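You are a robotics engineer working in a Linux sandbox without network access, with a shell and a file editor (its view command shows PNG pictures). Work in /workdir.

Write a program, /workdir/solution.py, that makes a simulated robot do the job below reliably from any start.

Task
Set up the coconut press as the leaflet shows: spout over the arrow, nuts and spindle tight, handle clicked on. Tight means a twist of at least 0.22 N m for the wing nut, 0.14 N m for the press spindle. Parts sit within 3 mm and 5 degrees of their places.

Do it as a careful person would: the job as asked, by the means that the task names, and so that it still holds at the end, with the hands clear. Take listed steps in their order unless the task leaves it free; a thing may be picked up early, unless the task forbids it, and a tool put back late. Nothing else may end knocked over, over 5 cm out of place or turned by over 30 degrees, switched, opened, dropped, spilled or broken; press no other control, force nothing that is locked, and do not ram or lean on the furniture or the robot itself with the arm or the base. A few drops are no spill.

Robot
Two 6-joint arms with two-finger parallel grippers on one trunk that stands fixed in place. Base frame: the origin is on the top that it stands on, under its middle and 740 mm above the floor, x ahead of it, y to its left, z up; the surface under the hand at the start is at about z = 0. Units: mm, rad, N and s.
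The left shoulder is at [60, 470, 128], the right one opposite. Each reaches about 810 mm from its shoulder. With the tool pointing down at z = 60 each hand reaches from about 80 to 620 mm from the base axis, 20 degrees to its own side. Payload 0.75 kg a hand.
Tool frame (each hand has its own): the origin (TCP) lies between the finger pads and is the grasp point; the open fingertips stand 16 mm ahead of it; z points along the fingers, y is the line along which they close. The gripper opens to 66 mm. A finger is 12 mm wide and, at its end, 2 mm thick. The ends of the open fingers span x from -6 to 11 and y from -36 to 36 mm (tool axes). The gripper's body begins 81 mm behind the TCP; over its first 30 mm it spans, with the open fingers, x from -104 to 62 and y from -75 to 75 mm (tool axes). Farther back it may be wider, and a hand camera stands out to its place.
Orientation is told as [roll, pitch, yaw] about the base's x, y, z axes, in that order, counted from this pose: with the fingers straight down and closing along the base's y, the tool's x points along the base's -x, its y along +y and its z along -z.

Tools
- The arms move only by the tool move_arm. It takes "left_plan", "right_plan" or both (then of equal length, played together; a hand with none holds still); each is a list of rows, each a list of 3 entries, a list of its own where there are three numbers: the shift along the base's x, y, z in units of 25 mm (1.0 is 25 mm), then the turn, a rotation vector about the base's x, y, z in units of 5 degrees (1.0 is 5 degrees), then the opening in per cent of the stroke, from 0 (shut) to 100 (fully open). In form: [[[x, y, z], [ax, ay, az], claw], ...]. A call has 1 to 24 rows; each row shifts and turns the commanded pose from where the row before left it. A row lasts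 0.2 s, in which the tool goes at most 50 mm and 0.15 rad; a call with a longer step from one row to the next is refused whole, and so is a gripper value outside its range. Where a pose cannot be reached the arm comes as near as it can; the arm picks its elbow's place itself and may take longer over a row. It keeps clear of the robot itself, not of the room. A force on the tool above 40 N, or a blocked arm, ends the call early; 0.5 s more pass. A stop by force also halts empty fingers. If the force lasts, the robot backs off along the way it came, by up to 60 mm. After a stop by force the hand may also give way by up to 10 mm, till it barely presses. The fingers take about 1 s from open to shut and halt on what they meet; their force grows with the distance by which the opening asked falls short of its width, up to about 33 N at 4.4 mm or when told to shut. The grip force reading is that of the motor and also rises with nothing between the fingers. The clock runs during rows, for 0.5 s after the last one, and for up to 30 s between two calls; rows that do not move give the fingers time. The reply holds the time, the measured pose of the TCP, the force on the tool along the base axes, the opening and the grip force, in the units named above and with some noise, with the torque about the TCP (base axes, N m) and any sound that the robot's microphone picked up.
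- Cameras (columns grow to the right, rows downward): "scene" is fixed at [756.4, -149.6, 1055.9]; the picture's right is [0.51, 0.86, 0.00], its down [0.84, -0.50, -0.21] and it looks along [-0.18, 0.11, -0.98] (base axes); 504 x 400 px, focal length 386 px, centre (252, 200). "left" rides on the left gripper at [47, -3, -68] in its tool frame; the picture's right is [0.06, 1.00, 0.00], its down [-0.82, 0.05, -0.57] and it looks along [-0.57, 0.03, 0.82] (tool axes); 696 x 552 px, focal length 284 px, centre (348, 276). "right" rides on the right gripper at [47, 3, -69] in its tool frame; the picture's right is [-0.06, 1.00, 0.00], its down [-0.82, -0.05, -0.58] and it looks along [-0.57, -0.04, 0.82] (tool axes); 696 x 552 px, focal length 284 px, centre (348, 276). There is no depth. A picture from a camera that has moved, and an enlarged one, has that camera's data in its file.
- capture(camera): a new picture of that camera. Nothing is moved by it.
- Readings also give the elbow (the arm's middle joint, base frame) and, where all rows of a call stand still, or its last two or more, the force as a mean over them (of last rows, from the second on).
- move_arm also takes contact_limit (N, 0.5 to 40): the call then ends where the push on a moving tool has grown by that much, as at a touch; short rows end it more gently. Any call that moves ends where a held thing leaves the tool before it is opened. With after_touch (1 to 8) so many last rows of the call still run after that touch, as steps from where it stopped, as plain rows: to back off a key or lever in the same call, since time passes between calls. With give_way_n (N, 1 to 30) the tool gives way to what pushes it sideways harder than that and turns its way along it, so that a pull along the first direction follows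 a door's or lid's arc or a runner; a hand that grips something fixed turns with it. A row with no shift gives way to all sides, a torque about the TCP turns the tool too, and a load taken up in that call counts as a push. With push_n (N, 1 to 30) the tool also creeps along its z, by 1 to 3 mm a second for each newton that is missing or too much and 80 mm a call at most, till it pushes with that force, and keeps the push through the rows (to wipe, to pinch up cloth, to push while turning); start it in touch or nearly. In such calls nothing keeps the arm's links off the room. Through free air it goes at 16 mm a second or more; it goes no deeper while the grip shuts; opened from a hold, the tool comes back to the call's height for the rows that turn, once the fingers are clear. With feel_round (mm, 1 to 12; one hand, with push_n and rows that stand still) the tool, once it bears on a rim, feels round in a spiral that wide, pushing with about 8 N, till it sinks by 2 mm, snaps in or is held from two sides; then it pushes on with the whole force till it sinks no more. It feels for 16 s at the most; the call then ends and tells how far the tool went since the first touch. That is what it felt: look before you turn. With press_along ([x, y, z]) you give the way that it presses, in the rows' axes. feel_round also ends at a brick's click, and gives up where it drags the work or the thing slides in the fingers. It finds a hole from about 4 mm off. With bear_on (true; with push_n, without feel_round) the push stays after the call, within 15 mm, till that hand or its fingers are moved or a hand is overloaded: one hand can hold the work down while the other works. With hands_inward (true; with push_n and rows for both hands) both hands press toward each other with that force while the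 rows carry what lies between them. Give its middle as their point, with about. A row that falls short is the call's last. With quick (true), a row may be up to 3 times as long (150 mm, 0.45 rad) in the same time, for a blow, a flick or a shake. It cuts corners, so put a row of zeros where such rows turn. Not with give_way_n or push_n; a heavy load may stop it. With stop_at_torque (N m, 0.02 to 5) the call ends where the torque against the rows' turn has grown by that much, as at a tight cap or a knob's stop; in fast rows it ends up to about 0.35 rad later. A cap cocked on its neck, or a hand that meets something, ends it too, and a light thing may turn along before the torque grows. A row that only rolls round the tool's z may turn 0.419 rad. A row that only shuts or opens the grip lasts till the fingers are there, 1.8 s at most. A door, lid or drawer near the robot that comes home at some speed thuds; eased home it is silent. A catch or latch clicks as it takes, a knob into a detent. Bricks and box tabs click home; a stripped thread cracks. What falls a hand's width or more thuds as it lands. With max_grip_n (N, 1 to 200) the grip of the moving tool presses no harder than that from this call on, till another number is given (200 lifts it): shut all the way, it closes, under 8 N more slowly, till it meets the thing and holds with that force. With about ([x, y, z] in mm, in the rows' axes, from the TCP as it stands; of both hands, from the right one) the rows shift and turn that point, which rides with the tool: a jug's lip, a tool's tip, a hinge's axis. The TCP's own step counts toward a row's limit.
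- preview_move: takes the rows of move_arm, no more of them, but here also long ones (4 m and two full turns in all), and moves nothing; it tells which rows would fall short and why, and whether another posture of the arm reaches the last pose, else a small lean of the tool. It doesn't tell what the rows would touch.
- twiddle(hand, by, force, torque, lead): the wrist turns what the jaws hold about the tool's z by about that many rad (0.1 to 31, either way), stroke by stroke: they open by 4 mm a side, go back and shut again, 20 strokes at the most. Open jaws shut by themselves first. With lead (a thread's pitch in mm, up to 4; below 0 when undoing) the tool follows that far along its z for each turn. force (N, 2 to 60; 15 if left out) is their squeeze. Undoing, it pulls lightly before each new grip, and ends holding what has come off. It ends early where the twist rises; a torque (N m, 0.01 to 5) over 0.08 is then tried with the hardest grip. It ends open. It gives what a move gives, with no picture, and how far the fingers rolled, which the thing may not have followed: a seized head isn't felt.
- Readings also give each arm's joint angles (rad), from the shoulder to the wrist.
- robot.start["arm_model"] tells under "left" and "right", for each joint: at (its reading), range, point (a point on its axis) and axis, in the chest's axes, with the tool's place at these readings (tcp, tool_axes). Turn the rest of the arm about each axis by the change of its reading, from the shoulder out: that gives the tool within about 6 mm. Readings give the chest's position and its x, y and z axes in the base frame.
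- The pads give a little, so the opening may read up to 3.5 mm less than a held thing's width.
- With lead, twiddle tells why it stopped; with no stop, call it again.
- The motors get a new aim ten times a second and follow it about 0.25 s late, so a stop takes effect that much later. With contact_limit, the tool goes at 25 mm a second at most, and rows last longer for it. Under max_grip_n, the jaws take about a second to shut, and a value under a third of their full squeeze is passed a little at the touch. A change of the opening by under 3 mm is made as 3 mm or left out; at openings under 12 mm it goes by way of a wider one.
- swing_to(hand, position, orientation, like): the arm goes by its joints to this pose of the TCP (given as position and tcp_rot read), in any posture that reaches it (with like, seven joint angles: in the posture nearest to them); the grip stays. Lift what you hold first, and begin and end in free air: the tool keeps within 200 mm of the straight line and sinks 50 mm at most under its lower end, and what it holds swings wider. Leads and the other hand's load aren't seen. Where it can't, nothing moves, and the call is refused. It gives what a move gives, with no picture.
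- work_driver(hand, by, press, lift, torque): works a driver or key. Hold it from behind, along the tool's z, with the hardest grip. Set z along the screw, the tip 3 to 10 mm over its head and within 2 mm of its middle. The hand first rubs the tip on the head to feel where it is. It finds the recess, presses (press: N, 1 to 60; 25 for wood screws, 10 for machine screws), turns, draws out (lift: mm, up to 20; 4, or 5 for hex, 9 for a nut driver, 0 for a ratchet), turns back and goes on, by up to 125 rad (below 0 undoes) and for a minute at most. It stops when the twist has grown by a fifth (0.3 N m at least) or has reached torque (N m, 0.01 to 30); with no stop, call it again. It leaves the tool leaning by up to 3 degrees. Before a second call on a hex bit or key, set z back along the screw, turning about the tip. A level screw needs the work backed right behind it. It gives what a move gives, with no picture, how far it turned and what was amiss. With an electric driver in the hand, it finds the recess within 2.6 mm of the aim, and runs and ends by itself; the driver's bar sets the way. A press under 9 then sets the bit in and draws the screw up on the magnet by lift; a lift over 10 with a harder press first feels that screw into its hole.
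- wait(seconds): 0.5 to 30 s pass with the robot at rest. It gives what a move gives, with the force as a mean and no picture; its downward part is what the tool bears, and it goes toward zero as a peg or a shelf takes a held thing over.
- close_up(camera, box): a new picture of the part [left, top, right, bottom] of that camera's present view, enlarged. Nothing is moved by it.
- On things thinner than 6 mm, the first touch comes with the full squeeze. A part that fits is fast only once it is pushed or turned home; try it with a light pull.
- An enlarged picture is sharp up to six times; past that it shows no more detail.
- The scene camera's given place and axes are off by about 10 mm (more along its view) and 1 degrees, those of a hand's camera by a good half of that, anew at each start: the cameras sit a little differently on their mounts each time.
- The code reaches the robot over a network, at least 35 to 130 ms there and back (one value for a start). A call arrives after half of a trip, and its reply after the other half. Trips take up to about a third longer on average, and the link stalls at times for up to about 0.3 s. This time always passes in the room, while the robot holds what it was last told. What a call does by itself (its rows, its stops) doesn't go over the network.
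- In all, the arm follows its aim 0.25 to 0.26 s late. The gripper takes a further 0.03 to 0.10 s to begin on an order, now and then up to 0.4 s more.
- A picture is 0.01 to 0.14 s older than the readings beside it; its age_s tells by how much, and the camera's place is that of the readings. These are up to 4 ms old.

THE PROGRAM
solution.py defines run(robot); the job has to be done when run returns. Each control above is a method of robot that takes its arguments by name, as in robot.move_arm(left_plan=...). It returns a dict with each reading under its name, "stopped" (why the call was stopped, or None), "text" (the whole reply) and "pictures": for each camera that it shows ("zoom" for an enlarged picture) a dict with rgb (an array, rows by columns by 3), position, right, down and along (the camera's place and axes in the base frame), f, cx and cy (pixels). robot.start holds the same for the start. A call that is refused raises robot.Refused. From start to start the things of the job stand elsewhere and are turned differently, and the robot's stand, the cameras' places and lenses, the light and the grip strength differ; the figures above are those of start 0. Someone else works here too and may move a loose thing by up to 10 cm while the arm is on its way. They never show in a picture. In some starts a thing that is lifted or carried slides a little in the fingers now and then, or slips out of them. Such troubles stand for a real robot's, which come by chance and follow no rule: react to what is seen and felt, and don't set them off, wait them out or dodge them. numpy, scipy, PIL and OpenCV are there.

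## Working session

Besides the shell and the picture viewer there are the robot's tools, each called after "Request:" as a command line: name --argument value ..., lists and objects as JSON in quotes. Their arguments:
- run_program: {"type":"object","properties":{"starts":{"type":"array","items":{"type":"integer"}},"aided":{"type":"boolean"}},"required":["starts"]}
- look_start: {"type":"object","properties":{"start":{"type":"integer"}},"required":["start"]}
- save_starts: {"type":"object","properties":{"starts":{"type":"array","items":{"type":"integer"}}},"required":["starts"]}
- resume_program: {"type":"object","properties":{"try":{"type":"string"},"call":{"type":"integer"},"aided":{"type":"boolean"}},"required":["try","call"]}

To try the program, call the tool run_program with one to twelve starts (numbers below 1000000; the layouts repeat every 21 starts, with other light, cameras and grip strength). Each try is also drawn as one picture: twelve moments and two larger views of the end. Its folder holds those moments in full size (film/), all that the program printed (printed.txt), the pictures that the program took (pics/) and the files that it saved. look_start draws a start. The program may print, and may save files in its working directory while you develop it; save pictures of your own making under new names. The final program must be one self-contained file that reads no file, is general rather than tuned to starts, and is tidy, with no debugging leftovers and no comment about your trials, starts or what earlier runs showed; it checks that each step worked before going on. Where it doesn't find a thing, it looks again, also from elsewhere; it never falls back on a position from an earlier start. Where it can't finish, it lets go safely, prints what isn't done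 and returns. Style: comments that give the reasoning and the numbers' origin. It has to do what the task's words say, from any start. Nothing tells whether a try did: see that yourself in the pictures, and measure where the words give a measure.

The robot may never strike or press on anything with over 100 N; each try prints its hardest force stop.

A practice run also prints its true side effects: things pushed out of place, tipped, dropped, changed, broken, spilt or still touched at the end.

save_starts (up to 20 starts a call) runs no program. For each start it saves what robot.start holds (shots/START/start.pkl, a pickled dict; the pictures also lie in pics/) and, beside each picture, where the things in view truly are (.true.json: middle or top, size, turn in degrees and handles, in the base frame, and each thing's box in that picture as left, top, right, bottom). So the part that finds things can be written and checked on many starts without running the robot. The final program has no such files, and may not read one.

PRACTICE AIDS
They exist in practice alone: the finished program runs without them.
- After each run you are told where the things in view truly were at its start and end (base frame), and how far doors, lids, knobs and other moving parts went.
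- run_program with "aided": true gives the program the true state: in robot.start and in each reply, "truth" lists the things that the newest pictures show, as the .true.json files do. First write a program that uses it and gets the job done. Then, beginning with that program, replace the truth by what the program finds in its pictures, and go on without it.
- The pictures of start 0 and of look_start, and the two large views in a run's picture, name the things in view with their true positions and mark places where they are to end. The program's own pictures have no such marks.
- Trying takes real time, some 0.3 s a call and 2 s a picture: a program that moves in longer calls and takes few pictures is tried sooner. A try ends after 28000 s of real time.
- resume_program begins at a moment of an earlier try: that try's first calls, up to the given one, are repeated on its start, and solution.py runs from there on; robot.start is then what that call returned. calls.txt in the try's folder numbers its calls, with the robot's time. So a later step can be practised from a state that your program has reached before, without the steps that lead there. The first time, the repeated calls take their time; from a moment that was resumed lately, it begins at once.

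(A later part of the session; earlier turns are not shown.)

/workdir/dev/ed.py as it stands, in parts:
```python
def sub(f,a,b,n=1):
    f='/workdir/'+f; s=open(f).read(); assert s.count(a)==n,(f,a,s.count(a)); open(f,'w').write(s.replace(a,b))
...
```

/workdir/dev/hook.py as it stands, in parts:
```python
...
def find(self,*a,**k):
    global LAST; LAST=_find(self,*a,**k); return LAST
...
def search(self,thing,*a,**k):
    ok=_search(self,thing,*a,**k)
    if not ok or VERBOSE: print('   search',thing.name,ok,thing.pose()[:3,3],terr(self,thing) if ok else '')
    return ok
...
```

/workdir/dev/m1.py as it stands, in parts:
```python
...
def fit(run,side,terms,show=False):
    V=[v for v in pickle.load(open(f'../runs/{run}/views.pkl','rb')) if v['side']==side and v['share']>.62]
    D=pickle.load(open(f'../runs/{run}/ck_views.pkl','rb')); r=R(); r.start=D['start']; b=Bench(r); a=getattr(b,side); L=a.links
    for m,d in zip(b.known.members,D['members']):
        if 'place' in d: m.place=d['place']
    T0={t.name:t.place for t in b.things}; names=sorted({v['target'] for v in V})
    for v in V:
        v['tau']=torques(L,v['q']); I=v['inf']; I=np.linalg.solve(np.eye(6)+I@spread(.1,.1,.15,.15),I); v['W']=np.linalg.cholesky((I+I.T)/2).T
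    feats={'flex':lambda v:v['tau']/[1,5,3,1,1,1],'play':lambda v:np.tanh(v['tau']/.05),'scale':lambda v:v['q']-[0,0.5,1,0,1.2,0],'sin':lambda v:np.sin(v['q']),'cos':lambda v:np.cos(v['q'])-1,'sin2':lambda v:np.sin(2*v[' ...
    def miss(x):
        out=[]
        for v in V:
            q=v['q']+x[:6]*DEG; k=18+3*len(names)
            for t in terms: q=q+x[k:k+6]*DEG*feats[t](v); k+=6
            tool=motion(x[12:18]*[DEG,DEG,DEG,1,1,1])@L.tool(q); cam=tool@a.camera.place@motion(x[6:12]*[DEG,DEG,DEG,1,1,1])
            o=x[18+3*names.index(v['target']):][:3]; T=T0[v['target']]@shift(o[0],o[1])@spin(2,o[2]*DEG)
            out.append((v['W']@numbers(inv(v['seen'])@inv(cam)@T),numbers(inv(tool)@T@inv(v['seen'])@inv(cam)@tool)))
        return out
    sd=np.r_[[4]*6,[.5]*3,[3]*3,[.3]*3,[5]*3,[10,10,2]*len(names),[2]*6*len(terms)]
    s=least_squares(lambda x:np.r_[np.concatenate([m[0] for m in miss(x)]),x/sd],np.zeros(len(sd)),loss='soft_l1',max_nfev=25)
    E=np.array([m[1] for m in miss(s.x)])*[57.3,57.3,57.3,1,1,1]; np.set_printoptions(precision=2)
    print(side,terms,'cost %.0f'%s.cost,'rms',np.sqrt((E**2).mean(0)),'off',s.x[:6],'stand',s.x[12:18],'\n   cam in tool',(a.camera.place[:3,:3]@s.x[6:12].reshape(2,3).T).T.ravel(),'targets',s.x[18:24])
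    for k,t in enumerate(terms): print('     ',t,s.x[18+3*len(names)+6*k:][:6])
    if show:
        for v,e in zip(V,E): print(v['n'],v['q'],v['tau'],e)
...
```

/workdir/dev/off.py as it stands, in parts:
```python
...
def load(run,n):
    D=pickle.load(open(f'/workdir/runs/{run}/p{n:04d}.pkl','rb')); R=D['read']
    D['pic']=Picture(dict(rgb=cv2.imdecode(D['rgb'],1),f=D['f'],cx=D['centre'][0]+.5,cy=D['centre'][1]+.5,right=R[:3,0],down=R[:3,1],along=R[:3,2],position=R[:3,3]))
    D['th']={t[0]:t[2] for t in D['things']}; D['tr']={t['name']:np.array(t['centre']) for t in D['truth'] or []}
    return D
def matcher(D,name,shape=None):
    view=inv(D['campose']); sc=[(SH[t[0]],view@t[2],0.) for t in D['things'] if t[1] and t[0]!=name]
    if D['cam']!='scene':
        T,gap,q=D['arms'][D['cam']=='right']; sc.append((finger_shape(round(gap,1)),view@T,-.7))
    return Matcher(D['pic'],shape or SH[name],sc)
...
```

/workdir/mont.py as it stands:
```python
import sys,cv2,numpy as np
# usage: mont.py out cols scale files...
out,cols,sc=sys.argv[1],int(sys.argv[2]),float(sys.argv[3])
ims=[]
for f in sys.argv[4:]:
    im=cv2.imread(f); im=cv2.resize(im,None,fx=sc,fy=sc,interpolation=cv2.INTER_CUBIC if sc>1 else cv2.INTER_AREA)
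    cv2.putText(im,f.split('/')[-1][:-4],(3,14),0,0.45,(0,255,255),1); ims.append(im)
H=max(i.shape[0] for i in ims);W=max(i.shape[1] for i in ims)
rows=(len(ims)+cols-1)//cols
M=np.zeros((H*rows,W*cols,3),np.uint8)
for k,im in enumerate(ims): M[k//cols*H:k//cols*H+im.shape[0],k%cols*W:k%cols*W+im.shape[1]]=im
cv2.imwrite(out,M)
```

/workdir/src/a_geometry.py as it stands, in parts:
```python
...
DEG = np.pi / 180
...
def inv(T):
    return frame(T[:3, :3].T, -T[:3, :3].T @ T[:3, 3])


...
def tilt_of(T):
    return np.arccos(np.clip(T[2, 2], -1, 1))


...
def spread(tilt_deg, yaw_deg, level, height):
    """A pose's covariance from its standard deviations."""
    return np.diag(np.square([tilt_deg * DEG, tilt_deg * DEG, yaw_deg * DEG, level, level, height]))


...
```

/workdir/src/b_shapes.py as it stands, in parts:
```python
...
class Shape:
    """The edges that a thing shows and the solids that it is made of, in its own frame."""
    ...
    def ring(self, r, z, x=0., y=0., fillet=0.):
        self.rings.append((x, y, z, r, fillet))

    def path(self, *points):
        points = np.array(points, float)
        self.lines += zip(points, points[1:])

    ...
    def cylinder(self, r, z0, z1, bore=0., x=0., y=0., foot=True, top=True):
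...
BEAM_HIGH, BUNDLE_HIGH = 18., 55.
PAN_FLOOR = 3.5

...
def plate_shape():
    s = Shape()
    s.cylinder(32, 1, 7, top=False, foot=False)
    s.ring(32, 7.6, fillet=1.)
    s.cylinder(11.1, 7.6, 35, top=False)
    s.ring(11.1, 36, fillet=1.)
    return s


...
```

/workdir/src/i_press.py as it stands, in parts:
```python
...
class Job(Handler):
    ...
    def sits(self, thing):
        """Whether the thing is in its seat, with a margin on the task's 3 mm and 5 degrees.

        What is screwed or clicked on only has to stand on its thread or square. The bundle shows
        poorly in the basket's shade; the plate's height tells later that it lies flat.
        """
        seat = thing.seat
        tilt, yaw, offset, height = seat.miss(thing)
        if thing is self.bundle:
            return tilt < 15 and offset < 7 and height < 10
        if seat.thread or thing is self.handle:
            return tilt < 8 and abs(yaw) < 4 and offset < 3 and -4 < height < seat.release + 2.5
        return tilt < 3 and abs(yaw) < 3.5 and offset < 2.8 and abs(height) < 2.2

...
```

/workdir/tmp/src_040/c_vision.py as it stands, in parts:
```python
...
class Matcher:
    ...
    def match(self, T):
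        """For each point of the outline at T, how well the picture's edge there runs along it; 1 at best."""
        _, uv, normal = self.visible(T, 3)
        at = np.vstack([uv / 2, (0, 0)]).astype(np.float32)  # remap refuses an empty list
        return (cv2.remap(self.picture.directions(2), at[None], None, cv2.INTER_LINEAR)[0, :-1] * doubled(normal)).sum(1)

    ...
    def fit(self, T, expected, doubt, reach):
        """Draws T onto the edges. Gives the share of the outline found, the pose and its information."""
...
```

```bash
cd /workdir; cat src/c_vision.py
```

```text
# ---------------------------------------------------------------- pictures

def doubled(normal):
    """Each direction with its angle doubled, so that an edge counts alike from both sides."""
    return np.c_[normal[:, 0] ** 2 - normal[:, 1] ** 2, 2 * normal[:, 0] * normal[:, 1]].astype(np.float32)


class Picture:
    def __init__(self, data):
        self.rgb = np.asarray(data['rgb'])
        self.f, self.centre = data['f'], np.array([data['cx'], data['cy']]) - .5
        axes = np.stack([data['right'], data['down'], data['along']], 1)
        self.read = frame(Rotation.from_matrix(axes).as_matrix(), data['position'])
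        self.size = np.array(self.rgb.shape[1::-1])
        # On a log scale an edge in the shade counts like one in the light. Colour gets more
        # weight than brightness, since the edge of a shadow has little of it.
        log = np.log(self.rgb.astype(np.float32) + 25)
        grey = log.mean(2, keepdims=True)
        self.log = .7 * grey + 2 * (log - grey)
        self.cache = {}

    def project(self, P):
        return self.centre + self.f * P[..., :2] / np.maximum(P[..., 2:], 1e-3)

    def gradients(self, blur):
        if blur not in self.cache:
            smooth = cv2.GaussianBlur(self.log, (0, 0), blur)
            self.cache[blur] = [cv2.Sobel(smooth, -1, *d, scale=.31 * blur) for d in ((1, 0), (0, 1))]
        return self.cache[blur]

    def directions(self, cell):
        """Per cell of pixels, the edges' direction as a doubled angle; of length 1 for a clear edge."""
        if ('directions', cell) not in self.cache:
            gx, gy = self.gradients(max(1., .6 * cell))
            z = (gx * gx - gy * gy).sum(2) + 2j * (gx * gy).sum(2)
            z = z / (np.abs(z) + .1 ** 2)
            z = cv2.GaussianBlur(np.dstack([z.real, z.imag]), (0, 0), .5 * cell)
            self.cache['directions', cell] = z[::cell, ::cell].copy()
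        return self.cache['directions', cell]

    def nearest_edges(self, uv, normal, reach):
        """For each point the way along its normal to the likeliest edge, and that edge's clearness."""
        s = np.arange(-int(reach) - 2, int(reach) + 3, dtype=np.float32)
        at = (uv[:, None] + s[None, :, None] * normal[:, None]).astype(np.float32)
        gx, gy = (cv2.remap(g, at[..., 0], at[..., 1], cv2.INTER_CUBIC)
                  for g in self.gradients(1. if reach < 6 else 1.5))
        nx, ny = normal[:, 0, None, None], normal[:, 1, None, None]
        # An edge counts only where it runs within 30 degrees of the expected one.
        g = np.sqrt(np.maximum(((gx * nx + gy * ny) ** 2 - 3 * (gy * nx - gx * ny) ** 2).sum(2), 0))
        mid = g[:, 1:-1]
        clear = (mid >= g[:, :-2]) * (mid > g[:, 2:]) * mid ** 2 / (mid ** 2 + .08 ** 2)
        k = (clear * mid ** .25 * np.exp(-.5 * (s[1:-1] / (.6 * reach)) ** 2)).argmax(1)
        rows = np.arange(len(uv))
        a, b, c = g[rows, k], g[rows, k + 1], g[rows, k + 2]
        return s[k + 1] + np.clip(.5 * (a - c) / np.minimum(a - 2 * b + c, -1e-9), -.5, .5), clear[rows, k]

    def best_shift(self, uv, normal, reach, cell):
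        """The shift of up to reach pixels that lays an outline best on the edges, and the match."""
        r = int(reach / cell) + 1
        field = np.pad(self.directions(cell), ((r + 1, r + 1), (r + 1, r + 1), (0, 0)))
        total = np.zeros((2 * r + 1, 2 * r + 1), np.float32)
        for (u, v), want in zip(np.round(uv / cell).astype(int) + 1, doubled(normal)):
            total += field[v:v + 2 * r + 1, u:u + 2 * r + 1] @ want
        v, u = np.unravel_index(total.argmax(), total.shape)
        return np.array([u - r, v - r]) * cell, total[v, u] / (len(uv) + 10)


class Matcher:
    """Fits one shape to one picture. Poses are those of the shape in the camera's frame."""

    def __init__(self, picture, shape, screens=()):
        self.picture, self.shape, self.screens = picture, shape, screens

    def visible(self, T, pixels):
        """The edge points in view, about pixels apart: own frame, place and normal in the picture."""
        pic, eye = self.picture, inv(T)[:3, 3]
        P, tangent = self.shape.outline(eye, max(pixels * norm(eye) / pic.f, .3))
        C = apply(T, P)
        uv = pic.project(C)
        normal = unit((pic.project(C + .05 * tangent @ T[:3, :3].T) - uv)[:, ::-1] * (1, -1))
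        seen = (C[:, 2] > 10) & (uv > 3).all(1) & (uv < pic.size - 4).all(1) & ~self.shape.hides(P, eye)
        for shape, place, skin in self.screens:
            seen[seen] = ~shape.hides(apply(inv(place), C[seen]), inv(place)[:3, 3], skin)
        return P[seen], uv[seen], normal[seen]

    def rates(self, T, P, way):
        """How many pixels each point moves along its way, per small motion of the shape."""
        C = apply(T, P)
        g = np.c_[way, -(way * C[:, :2]).sum(1) / C[:, 2]] * self.picture.f / C[:, 2:] @ T[:3, :3]
        return np.c_[np.cross(P, g), g]

    def match(self, T):
        """For each point of the outline at T, how well the picture's edge there runs along it; 1 at best."""
        _, uv, normal = self.visible(T, 3)
        at = np.vstack([uv / 2, (0, 0)]).astype(np.float32)  # remap refuses an empty list
        return (cv2.remap(self.picture.directions(2), at[None], None, cv2.INTER_LINEAR)[0, :-1] * doubled(normal)).sum(1)

    def slide(self, T, doubt, reach, cell):
        """T moved by the best shift in the picture, in the way that its covariance makes likeliest."""
        P, uv, normal = self.visible(T, 2.5 * cell)
        if len(P) < 8:
            return 0., T
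        step, match = self.picture.best_shift(uv, normal, reach, cell)
        J = np.array([self.rates(T, P, np.tile(way, (len(P), 1))).mean(0) for way in np.eye(2)])
        return match, T @ motion(doubt @ J.T @ np.linalg.solve(J @ doubt @ J.T + 1e-3 * np.eye(2), step))

    def fit(self, T, expected, doubt, reach):
        """Draws T onto the edges. Gives the share of the outline found, the pose and its information."""
        prior = np.linalg.inv(doubt + 1e-10 * np.eye(6))
        for reach in np.maximum(reach * .7 ** np.arange(7), 3):
            P, uv, normal = self.visible(T, 4)
            if len(P) < 12:
                return 0., T, np.zeros((6, 6))
            # The shapes are true to about 0.2 mm, the edges to about a pixel.
            noise = np.hypot(1., .2 * self.picture.f / np.median(apply(T, P)[:, 2]))
            off, clear = self.picture.nearest_edges(uv, normal, max(reach, 2 * noise))
            J, x = self.rates(T, P, normal), np.zeros(6)
            for scale in (.6, .6, .3, .3, .3):
                miss = (off - J @ x) / max(scale * reach, noise)
                weight = clear / (1 + miss ** 2) ** 2 / (2 * noise) ** 2
                information = J.T @ (J * weight[:, None])
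                x = np.linalg.solve(information + prior, J.T @ (weight * off) + prior @ numbers(inv(T) @ expected))
            T = T @ motion(x)
        return (clear * np.exp(-.5 * ((off - J @ x) / noise) ** 2)).sum() / (len(P) + 10), T, information

    def guesses(self, expected, doubt, P, normal):
        """A few poses whose edges run like the picture's: the best of random draws, bred from coarse to fine."""
        pic, random = self.picture, np.random.default_rng(0)
        J, prior = self.rates(expected, P, normal), np.linalg.inv(doubt + 1e-10 * np.eye(6))
        reach = np.sqrt(np.percentile(((J @ doubt) * J).sum(1), 90))
        best, brood, scatter = np.zeros((1, 6)), 6000, doubt
        for cell in [cell for cell in (12, 8, 8, 5, 5) if cell < reach / 1.5] + [3, 3, 2, 2]:
            steps = random.multivariate_normal(np.zeros(6), scatter, brood * len(best), check_valid='ignore')
            X = np.vstack([best, np.repeat(best, brood, 0) + steps])
            moved = P @ Rotation.from_rotvec(-X[:, :3]).as_matrix() + X[:, None, 3:]
            at = (pic.project(apply(expected, moved)) / cell).astype(np.float32)
            match = (cv2.remap(pic.directions(cell), at, None, cv2.INTER_LINEAR) * doubled(normal)).sum((1, 2))
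            best = X[np.argsort(.01 * ((X @ prior) * X).sum(1) - match / (len(P) + 10))[:100]]
            brood, scatter = 14, np.linalg.inv(2 * prior + J.T @ J / len(P) / (.4 * cell) ** 2)
        unlike = []
        for x in best:
            if all(norm(J @ (x - y)) > 3 * np.sqrt(len(P)) for y in unlike):
                unlike.append(x)
        return [expected @ motion(x) for x in unlike[:4]]

    def find(self, expected, doubt):
        """Like fit, from starting points that cover the doubt about the expected pose."""
        def worth(found):
            """A fit far from the expected pose may lie on the wrong edges, so it has to be that much better."""
            way = numbers(inv(expected) @ found[1])
            return found[0] - .015 * way @ np.linalg.solve(doubt + 1e-10 * np.eye(6), way)

        P, _, normal = self.visible(expected, 6)
        if len(P) < 8:
            return 0., expected, np.zeros((6, 6))
        some = slice(None, None, 1 + len(P) // 120)
        fits = [self.fit(T, expected, doubt, 7) for T in self.guesses(expected, doubt, P[some], normal[some])]
        return max([self.fit(expected, expected, doubt, 8), *fits], key=worth)
```

```bash
cd /workdir; python mont.py tmp/m.png 3 1 runs/042_start12/o0235.jpg runs/042_start12/o0240.jpg runs/042_start12/o0246.jpg runs/042_start12/o0261.jpg runs/042_start12/o0264.jpg runs/042_start12/o0226.jpg; cd dev; python - <<'E'
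from off import *
D=load('042_start12',264)
for t in D['truth']: print(t)
E
```

```text
{'name': 'coconut press base', 'centre': [346.0, 29.0, 80.0], 'size': [200.0, 140.0, 160.0], 'yaw': 86.0, 'tilt': 0, 'foot_top_z': [0.0, 160.0]}
{'name': 'drip pan', 'centre': [360.0, 28.0, 31.0], 'size': [104.0, 133.0, 26.0], 'yaw': 86.0, 'tilt': 0, 'foot_top_z': [18.0, 44.0]}
{'name': 'pierced basket', 'centre': [345.0, 28.0, 57.0], 'size': [72.0, 72.0, 70.0], 'yaw': 163.0, 'tilt': 0, 'foot_top_z': [22.0, 92.0]}
{'name': 'grated coconut bundle', 'centre': [346.0, 29.0, 50.0], 'size': [58.0, 58.0, 55.0], 'yaw': -2.0, 'tilt': 0, 'foot_top_z': [22.0, 77.0]}
{'name': 'pressing plate', 'centre': [344.0, 27.0, 95.0], 'size': [64.0, 64.0, 36.0], 'yaw': 145.0, 'tilt': 0, 'foot_top_z': [77.0, 113.0]}
{'name': 'cross beam', 'centre': [653.0, 313.0, 41.0], 'size': [176.0, 30.0, 24.0], 'yaw': 85.0, 'tilt': 0, 'foot_top_z': [29.0, 53.0]}
{'name': 'wing nut', 'centre': [567.0, 256.0, 40.0], 'size': [38.0, 18.0, 22.0], 'yaw': 85.0, 'tilt': 0, 'foot_top_z': [29.0, 51.0]}
{'name': 'wing nut', 'centre': [574.0, 331.0, 40.0], 'size': [38.0, 18.0, 22.0], 'yaw': 85.0, 'tilt': 0, 'foot_top_z': [29.0, 51.0]}
{'name': 'press spindle', 'centre': [501.0, 408.0, 49.0], 'size': [32.0, 32.0, 88.0], 'yaw': 85.0, 'tilt': 0, 'foot_top_z': [5.0, 93.0]}
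{'name': 'red press handle', 'centre': [471.0, 300.0, 37.0], 'size': [120.0, 24.0, 16.0], 'yaw': 85.0, 'tilt': 0, 'foot_top_z': [29.0, 45.0]}
{'name': 'coconut press leaflet', 'centre': [178.0, 47.0, 133.0], 'size': [420.0, 193.0, 265.0], 'yaw': 86.0, 'tilt': 0, 'foot_top_z': [0.0, 265.0]}
{'name': 'press parts rack', 'centre': [555.0, 342.0, 15.0], 'size': [260.0, 300.0, 29.0], 'yaw': 85.0, 'tilt': 0, 'foot_top_z': [0.0, 29.0]}
{'name': 'press parts board', 'centre': [566.0, -259.0, 5.0], 'size': [260.0, 300.0, 10.0], 'yaw': 89.0, 'tilt': 0, 'foot_top_z': [0.0, 10.0]}
```

View /workdir/tmp/m.png

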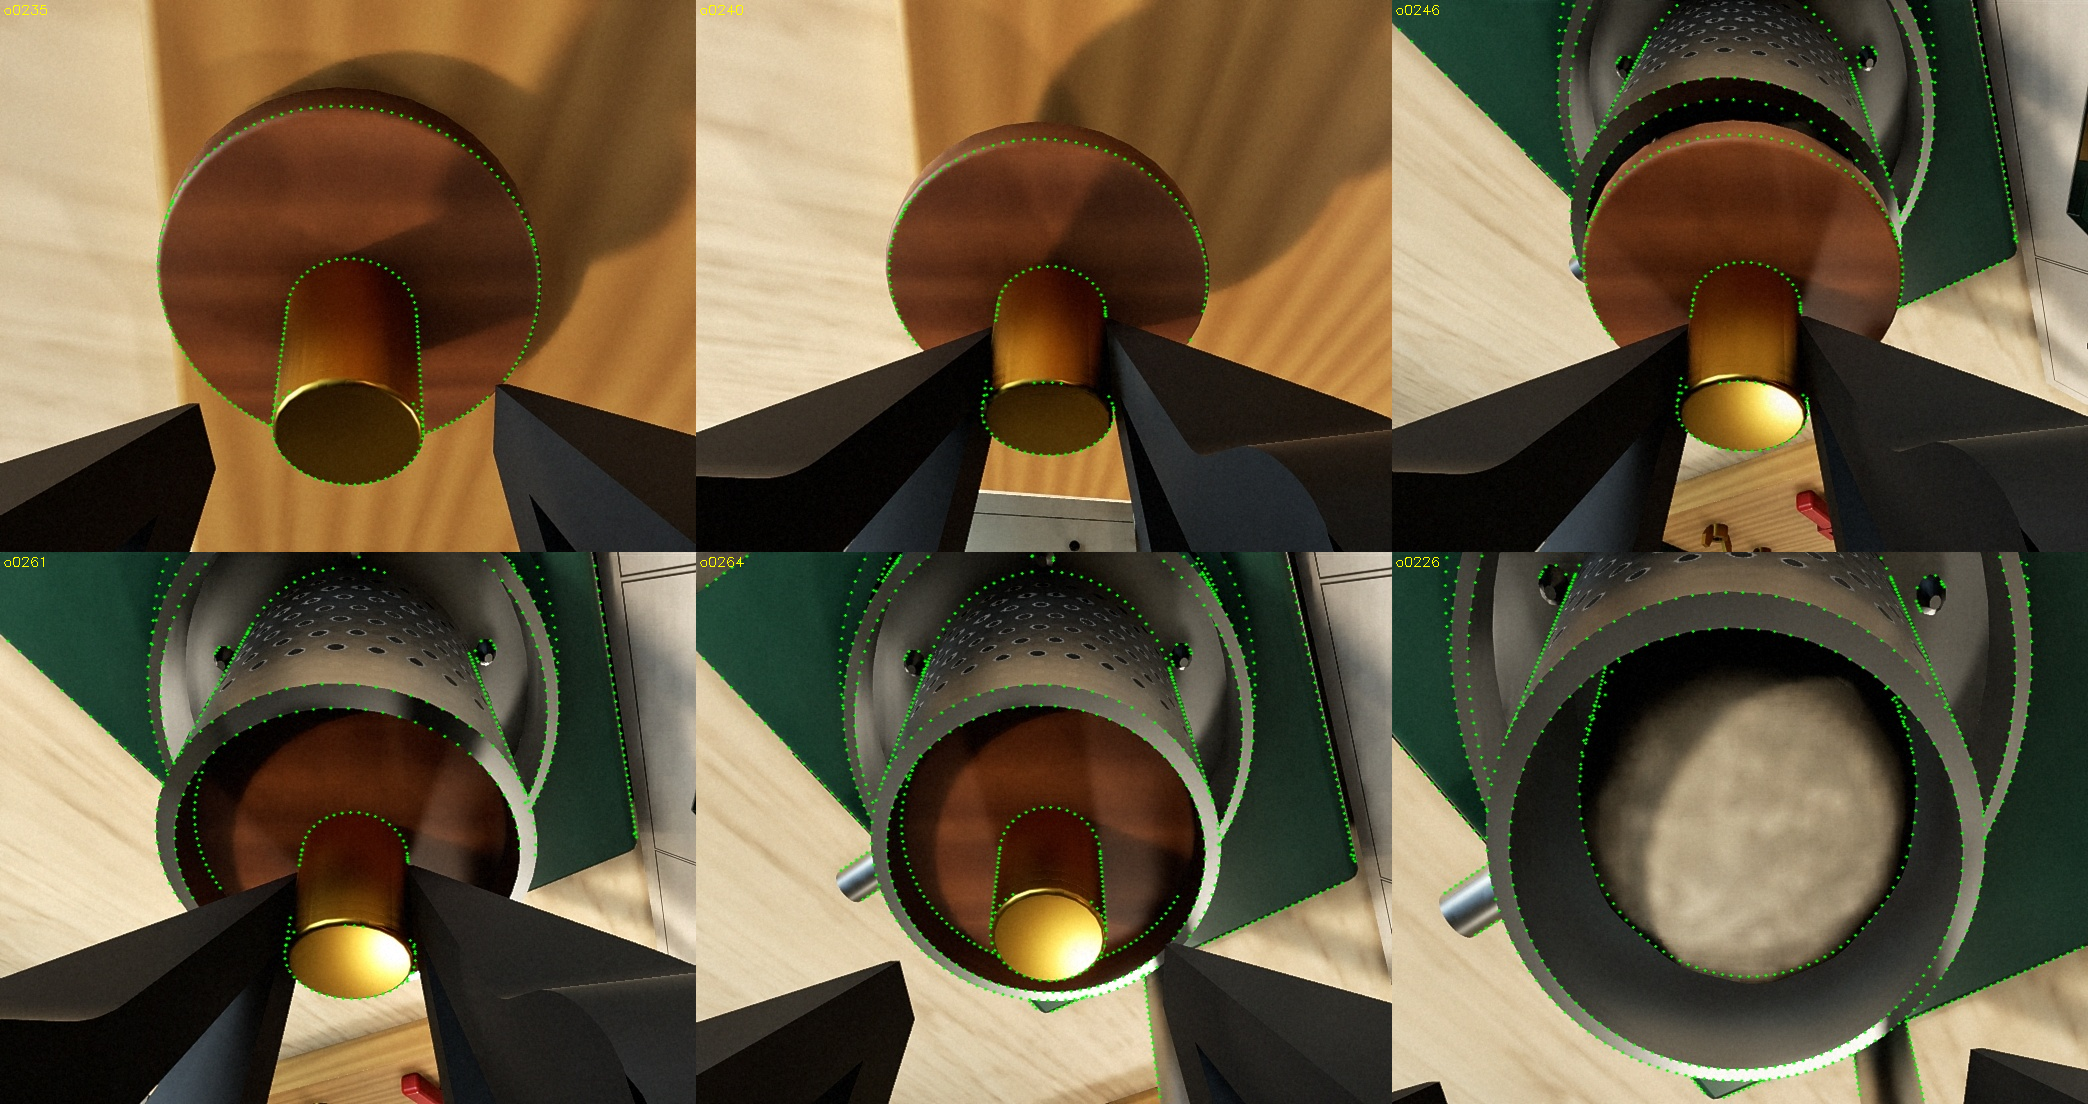

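```bash
cd /workdir/dev; cat > m4.py <<'E'
from off import *
import re,os
from scipy.optimize import least_squares
data=[]
for run in sorted(os.listdir('../runs')):
    if run[:3] not in('040','042'): continue
    t=open(f'../runs/{run}/printed.txt').read()
    m=re.search(r'\[(\d+)\] take plate',t)
    if not m: continue
    n0=int(m.group(1)); ns=sorted(int(f[1:5]) for f in os.listdir(f'../runs/{run}') if re.match(r'p\d+\.pkl',f)); ns=[n for n in ns if n>n0][:3]
    for n in ns:
        D=load(run,n); T=inv(D['campose'])@D['th']['plate']; M=matcher(D,'plate')
        s,T,_=M.find(T,spread(2,2,4,4))
        if s>.6: data.append((run,n,D,T))
print(len(data))
def shape(p):
    rk,zd,fd,fk,rb,zt=p
    s=Shape(); s.cylinder(32,1,7,top=False,foot=False); s.ring(32,zd,fillet=fd); s.ring(rb,0.4); s.cylinder(rk,zd,35,top=False); s.ring(rk,zt,fillet=fk); return s
def score(p):
    S=shape(p); tot=[]; dz=[]
    for run,n,D,T in data:
        M=matcher(D,'plate',S); s,T2,_=M.fit(T,T,spread(5,5,5,5),3); tot.append(s); dz.append((D['campose']@T2)[2,3]-(D['campose']@T)[2,3])
    return np.mean(tot),np.mean(dz)
p=np.array([11.1,7.6,1,1,31.8,36])
for it in range(2):
  for k,st in enumerate((.1,.3,.4,.4,.3,.3)):
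    r=[]
    for d in(-1,0,1):
        q=p.copy(); q[k]+=d*st; r.append(score(q)[0])
    a,b,c=r; den=a-2*b+c; d=np.clip(.5*(a-c)/den,-1.5,1.5) if den<0 else np.sign(c-a)
    p[k]+=d*st; p[2:4]=np.maximum(p[2:4],.45); print(k,np.round(r,3).tolist(),p.round(2).tolist(),flush=True)
print(score(p))
E
OMP_NUM_THREADS=1 timeout 550 python m4.py
```

```text
42
0 [0.749, 0.762, 0.757] [11.12, 7.6, 1.0, 1.0, 31.8, 36.0]
1 [0.739, 0.763, 0.767] [11.12, 7.81, 1.0, 1.0, 31.8, 36.0]
2 [0.769, 0.769, 0.747] [11.12, 7.81, 0.8, 1.0, 31.8, 36.0]
3 [0.774, 0.775, 0.765] [11.12, 7.81, 0.8, 0.84, 31.8, 36.0]
4 [0.789, 0.776, 0.754] [11.12, 7.81, 0.8, 0.84, 31.35, 36.0]
5 [0.782, 0.788, 0.763] [11.12, 7.81, 0.8, 0.84, 31.35, 35.91]
0 [0.784, 0.789, 0.776] [11.1, 7.81, 0.8, 0.84, 31.35, 35.91]
1 [0.783, 0.789, 0.774] [11.1, 7.75, 0.8, 0.84, 31.35, 35.91]
2 [0.78, 0.789, 0.774] [11.1, 7.75, 0.76, 0.84, 31.35, 35.91]
3 [0.788, 0.789, 0.771] [11.1, 7.75, 0.76, 0.67, 31.35, 35.91]
4 [0.792, 0.792, 0.79] [11.1, 7.75, 0.76, 0.67, 31.24, 35.91]
5 [0.779, 0.792, 0.771] [11.1, 7.75, 0.76, 0.67, 31.24, 35.88]
(np.float64(0.7919505493831208), np.float64(-0.004600047705278226))
```

```bash
cd /workdir/dev; cat > m5.py <<'E'
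from off import *
import re,os
data=[]
for run in sorted(os.listdir('../runs')):
    if run[:3] not in('040','042'): continue
    t=open(f'../runs/{run}/printed.txt').read()
    m=re.search(r'\[(\d+)\] SEATED plate',t)
    if not m: continue
    n0=int(m.group(1)); ns=sorted(int(f[1:5]) for f in os.listdir(f'../runs/{run}') if re.match(r'p\d+\.pkl',f)); ns=[n for n in ns if n<=n0][-2:]
    for k,n in enumerate(ns):
        D=load(run,n); V=inv(D['campose']); F={}
        for name in('base','basket','pan'):
            F[name]=matcher(D,name).find(V@D['th'][name],spread(.15,.3,2,2))[1]
        data.append((k,D,F))
def shape(rk,R,zd,fd,fk,rb,zt):
    s=Shape(); s.cylinder(R,1,7,top=False,foot=False); s.ring(R,zd,fillet=fd)
    if rb: s.ring(rb,0.4)
    s.cylinder(rk,zd,35,top=False); s.ring(rk,zt,fillet=fk); return s
for name in('pan','basket'):
    X=np.array([(inv(F['base'])@F[name])[:3,3] for k,D,F in data]); print(name,X.mean(0).round(2).tolist(),X.std(0).round(2).tolist())
X=np.array([D['th']['base'][:3,:3].T@(D['tr']['pierced basket']-D['tr']['coconut press base']) for k,D,F in data]); print('true basket',X.mean(0).round(2).tolist())
for p in((11.1,32,7.6,1,1,0,36),(11.,31.7,7.7,.75,.7,31,35.6),(10.95,31.6,7.7,.75,.7,30.9,35.5)):
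    S=shape(*p)
    for kk in(0,1):
        X=[]
        for k,D,F in data:
            if k!=kk: continue
            s,T,_=matcher(D,'plate',S).find(inv(D['campose'])@D['th']['plate'],spread(1,2,2,2))
            tr=D['th']['base'][:3,:3].T@(D['tr']['pressing plate']-D['tr']['coconut press base']); tr[2]=77
            X.append(np.r_[(inv(F['base'])@T)[:3,3]-tr,s,tilt_of(inv(F['base'])@T)/DEG])
        X=np.array(X); print(p,kk,X.mean(0).round(2).tolist(),X.std(0).round(2).tolist())
E
OMP_NUM_THREADS=1 timeout 550 python m5.py
```

```text
pan [0.07, -0.19, 18.08] [0.51, 0.59, 0.25]
basket [-0.48, 0.59, 21.73] [0.51, 0.63, 0.16]
true basket [-0.34, 0.64, -23.0]
(11.1, 32, 7.6, 1, 1, 0, 36) 0 [0.26, -0.94, -0.04, 0.7, 0.82] [0.49, 0.59, 0.83, 0.04, 0.69]
(11.1, 32, 7.6, 1, 1, 0, 36) 1 [0.53, -1.3, -1.24, 0.73, 0.72] [0.42, 0.55, 0.28, 0.06, 0.18]
(11.0, 31.7, 7.7, 0.75, 0.7, 31, 35.6) 0 [-0.04, -0.27, 0.54, 0.71, 0.76] [0.5, 0.59, 0.81, 0.03, 0.65]
(11.0, 31.7, 7.7, 0.75, 0.7, 31, 35.6) 1 [0.2, -0.54, -0.37, 0.74, 0.44] [0.38, 0.49, 0.27, 0.05, 0.21]
(10.95, 31.6, 7.7, 0.75, 0.7, 30.9, 35.5) 0 [-0.15, -0.04, 0.78, 0.71, 0.71] [0.51, 0.57, 0.79, 0.04, 0.65]
(10.95, 31.6, 7.7, 0.75, 0.7, 30.9, 35.5) 1 [0.07, -0.26, 0.0, 0.74, 0.44] [0.38, 0.47, 0.26, 0.05, 0.22]
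```

```bash
cd /workdir; cat > tmp/e.py <<'E'
import sys; sys.path.insert(0,'dev')
from ed import *
sub('src/b_shapes.py',"""    s.cylinder(32, 1, 7, top=False, foot=False)
    s.ring(32, 7.6, fillet=1.)
    s.cylinder(11.1, 7.6, 35, top=False)
    s.ring(11.1, 36, fillet=1.)
""","""    s.cylinder(31.6, 1, 7, top=False, foot=False)
    s.ring(30.9, .4)
    s.ring(31.6, 7.7, fillet=.75)
    s.cylinder(10.95, 7.7, 35, top=False)
    s.ring(10.95, 35.5, fillet=.7)
""")
sub('src/b_shapes.py',"PAN_FLOOR = 3.5","PAN_FLOOR = 4.")
sub('src/i_press.py',"offset < 2.8 and","offset < 2.4 and")
E
cat dev/ed.py; python tmp/e.py; cat src/g_plan.py
```

```text
def sub(f,a,b,n=1):
    f='/workdir/'+f; s=open(f).read(); assert s.count(a)==n,(f,a,s.count(a)); open(f,'w').write(s.replace(a,b))
def cut(f,a,b,new):
    "replaces from a up to (not including) b"
    f='/workdir/'+f; s=open(f).read(); assert s.count(a)==1,(f,a,s.count(a)); i=s.index(a); j=s.index(b,i) if b else len(s); open(f,'w').write(s[:i]+new+s[j:])
# ---------------------------------------------------------------- planning

class Room:
    """What one arm has to keep clear of."""

    def __init__(self, bench, arm, moved=None, alone=False):
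        """moved: other poses for some things, None for those that are gone. alone: the other arm will give way."""
        poses = {thing: thing.pose() for thing in bench.things if thing.found and thing is not arm.held}
        self.arm, self.solids = arm, [(t.shape, T) for t, T in (poses | (moved or {})).items() if T is not None]
        if not alone:
            self.solids += [solid for other in bench.arms if other is not arm for solid in other.solids()]
        # A plan keeps some 4 mm of reach and of room in hand for how the thing comes to sit in the fingers.
        self.least_slack, self.least_room = (.07, 3.) if arm.held else (.15, 7.)

    def distance(self, shape, T):
        return min(apart(shape, T, *solid) for solid in self.solids)

    def clearance(self, q, gap=None, loaded=False):
        """The room round the arm. The fingers are known best, so they get 6 mm for free; the links lose 5."""
        solids = self.arm.solids(q, gap)
        if loaded:
            solids.append((self.arm.held.shape, solids[0][1] @ self.arm.held.place))
        return min(min(self.distance(shape, T), apply(T, shape.skin)[:, 2].min()) + bonus
                   for (shape, T), bonus in zip(solids, (6, 0, -5, -5, 6)))

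    def strain(self, poses):
        """A cost for being near the end of the reach or of a joint in these poses; inf beyond them."""
        angles = [self.arm.angles(T) for T in poses]
        slack = min(self.arm.slack(q) for q in angles)
        return 3 * max(.5 - slack, 0) + .1 * abs(angles[0][5]) if slack > self.least_slack else np.inf

    def best(self, choices, gap, limit=np.inf):
        """Of the choices (cost, poses of the tool, anything) the cheapest that the arm can do, or None."""
        ranked = sorted(((cost + self.strain(poses), k) for k, (cost, poses, _) in enumerate(choices)))
        best = None
        for cost, k in ranked:
            if cost >= limit:
                break
            room = np.inf
            for T in choices[k][1]:
                room = min(room, self.clearance(self.arm.angles(T), gap)) if room > self.least_room else room
            cost += .1 * max(15 - room, 0)
            if room > self.least_room and cost < limit:
                limit, best = cost, (cost, choices[k][2])
        return best

    def route(self, goal):
        """Up, across and down to the goal, as low as leaves 22 mm: three paths of readings."""
        arm, start, routes = self.arm, self.arm.pose(), []
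        loaded = arm.held is not None
        ends = [(T[:3, 3], self.clearance(arm.angles(T), loaded=loaded)) for T in (start, goal)]
        for z in range(int(min(start[2, 3], goal[2, 3])), 380, 25):
            a, b = (T if z <= T[2, 3] else arm.raised(T, z) for T in (start, goal))
            qa, qb = arm.angles(a), arm.angles(b)
            legs = [arm.straight(a), list(np.linspace(qa, qb, 2 + int(np.abs(qb - qa).max() / .06))[1:]),
                    arm.straight(goal, b)]
            if min(arm.slack(q) for q in legs[0][1:] + legs[1] + legs[2]) < -.05:
                continue
            spare = np.inf
            for q in legs[0] + legs[1] + legs[2]:
                at = arm.pose_at(q)[:3, 3]
                # Near its ends the way can't have more room than they have.
                wanted = min(22., *(room - 2 + .1 * norm(at - p) for p, room in ends))
                spare = min(spare, self.clearance(q, loaded=loaded) - wanted)
                if spare < -12:
                    break
            routes.append((spare, legs))
            if spare >= 0:
                break
        spare, legs = max(routes, key=lambda r: r[0], default=(-np.inf, None))
        if spare < -12:
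            raise Trouble(f'the {arm.side} arm finds no free way')
        return legs


class Hold:
    """The ways to grip a thing.

    point: what comes between the pads, depth mm behind the fingers' ends. width: the thing's
    thickness there. play: how much wider the fingers come. closing: the turns about the point's
    vertical, with 0 for closing along y. round_by: the turns of all that about the thing's axis.
    Each grasp has a cost and the tool's pose on the thing as it is taken and as it is carried.
    """

    def __init__(self, point, depth, width, play, closing=(0,), round_by=(0,), leans=(-20, 40), sideways=(0,),
                 force=200):
        def grasp(a, b, lean, side):
            # The lower finger keeps its height, and the pads' middle lies 3 mm along the tool's x.
            return (spin(2, a * DEG) @ shift(*point) @ shift(z=width / 3 * abs(side * DEG)) @ spin(2, b * DEG)
                    @ spin(0, side * DEG) @ pointing(0, lean * DEG) @ shift(-3, 0, depth - 16))

        self.width, self.opening, self.force = width, min(width + play, OPEN), force
        # A lean to the side costs most: the pads meet the faces askew and tip the thing till they lie flat.
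        self.grasps = sorted(
            ((abs(lean) / (40 if lean > 0 else 25) + abs(side) / 6, grasp(a, b, lean, side), grasp(a, b, lean, 0))
             for a in round_by for b in closing for lean in range(leans[0], leans[1] + 1, 10 if round_by[1:] else 5)
             for side in {*sideways, *np.negative(sideways)}), key=lambda g: g[0])


HOLDS = {
    'pan': Hold((50.7, 0, 19), 7, 2.7, 15, (90, -90), [a for a in range(0, 360, 15) if abs(a - 270) > 20],
                sideways=(0, 5, 10)),
    'basket': Hold((34.5, 0, 61), 9, 3, 15, (90, -90), leans=(-40, 50), sideways=(0, 5, 10)),
    # Soft food keeps a dent from about 7 N on.
    'bundle': Hold((0, 0, 45), 5, 57, 15, leans=(0, 60), force=5),
    'plate': Hold((0, 0, 26), 10, 22.2, 18, leans=(0, 50)),
    'beam': Hold((0, 0, 11), 6, 30, 16, sideways=(0, 4, 8, 12, 16)),
    'wing nut': Hold((0, 0, 17), 8, 38, 14, (90,), leans=(-50, 60)),  # by the ends of its wings
    'spindle': Hold((0, 0, 66), 7, 31.5, 16, leans=(-50, 50)),
    'handle': Hold((0, 0, 10), 5, 24, 16),
}


def twins(period):
    """The turns about its z that leave a thing as it is."""
    return [spin(2, a) for a in np.arange(0, 2 * np.pi - .01, period or 15 * DEG)]


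def lifted(T, *heights):
    return [shift(z=z) @ T for z in heights]


class Thread:
    """pitch in mm, tight in N m. To run it down the fingers grip at the height grip.

    lock: the height, turn and gap at which they bear on it without relying on friction.
    """

    def __init__(self, pitch, tight, stroke, grip, lock):
        self.pitch, self.tight, self.stroke, self.grip, self.lock = pitch, tight, stroke, grip, lock


class Seat:
    """A thing's place, in the frame of the first of the marks: the things that show where it is.

    Heights count from the final one. mouth: where the thing enters. rise: where it is clear of the
    posts. release: where the fingers let go. within: the tilt, yaw (deg) and offset (mm) that still
    enter. way: 'slide' it in, 'feel' for the hole, or 'drop' it the last bit.
    """

    def __init__(self, marks, place, period, mouth, rise, within, release=0., way='slide', thread=None):
        self.marks, self.place, self.period, self.mouth, self.rise = marks, place, period, mouth, rise
        self.within, self.release, self.way, self.thread = (*within, 1.5), release, way, thread
        self.parent = marks[0] if marks else None

    def pose(self):
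        return self.parent.pose() @ self.place if self.parent else self.place

    def goals(self):
        return [self.pose() @ S for S in twins(self.period)]

    def miss(self, thing):
        """How the thing stands against its place: tilt and yaw (deg), offset of its middle and height (mm)."""
        T = inv(self.pose()) @ thing.pose()
        middle = apply(T, (0, 0, thing.shape.bounds[1][2] / 2))
        return tilt_of(T) / DEG, wrap(yaw_of(T), self.period) / DEG if self.period else 0., norm(middle[:2]), T[2, 3]


def lift_of(thing, T):
    """How far a thing is lifted straight from the pose T."""
    if thing.at_seat(T[:3, 3]):
        return thing.seat.rise - (T - thing.seat.pose())[2, 3]
    return SPINDLE_SUNK + 11 if thing.name == 'spindle' else 20


def plan_transfer(bench, thing, start, seat):
    """The arm, the grasp and its number with which to take the thing from the pose start to the seat, or None."""
    hold, limit, plan = HOLDS[thing.name], np.inf, None
    for arm in bench.arms:
        here, there = Room(bench, arm, {thing: start}, alone=True), Room(bench, arm, {thing: None}, alone=True)
        for number, (cost, taken, carried) in enumerate(hold.grasps):
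            if cost >= limit:
                break
            cost += .5 * thing.grasps_tried.count((arm.side, number))  # what failed once may fail again
            takes = [(cost, lifted(start @ S @ taken, 0, lift_of(thing, start)), S @ taken) for S in twins(thing.period)]
            puts = [(0., lifted(goal @ carried, seat.release, seat.rise), None) for goal in seat.goals()]
            least = min(there.strain(poses) for _, poses, _ in puts)
            take = least < np.inf and here.best(takes, hold.opening, limit - least)
            put = take and there.best(puts, hold.width + 10, limit - take[0])
            if put:
                limit, plan = take[0] + put[0], (arm, take[1], number)
    return plan


def free_places(bench, thing, near):
    """Seats on the table, the board or the rack with room all round the thing, the nearest first."""
    if thing is bench.spindle:  # it would not stand on its nose
        yield Seat([bench.rack], shift(60, 60, RACK_TOP - SPINDLE_SUNK), 0, SPINDLE_SUNK, 35, (1., 10., .6))
        return
    others = [t for t in bench.things if t.found and t is not thing]
    grid = [(x, y) for x in range(300, 541, 40) for y in range(-440, 441, 40)]
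    for x, y in sorted(grid, key=lambda spot: norm(spot - near)):
        T = bench.resting(thing, x, y, np.pi / 2)[0]
        on = [slab for slab in (bench.board, bench.rack)
              if (np.abs(apply(inv(slab.pose()) @ T, thing.shape.skin)[:, :2]) < (125, 145)).all()]
        if all(apart(thing.shape, T, t.shape, t.pose()) > (15 if t in (bench.board, bench.rack) else 30)
               for t in others if t not in on):
            yield Seat([], T, thing.period, 0, 25, (2., 10., 4.))


def plan_stopover(bench, thing):
    """Where no single grip serves both ends: a place on the way, with the plan to get there."""
    near = (thing.pose()[:2, 3] + 2 * thing.seat.pose()[:2, 3]) / 3
    for place in itertools.islice(free_places(bench, thing, near), 25):
        plan = plan_transfer(bench, thing, thing.pose(), place)
        if plan and plan_transfer(bench, thing, place.pose(), thing.seat):
            return place, plan
    thing.found = False  # it may not have been the thing at all
    raise Trouble(f'the {thing.name} is out of reach')
```

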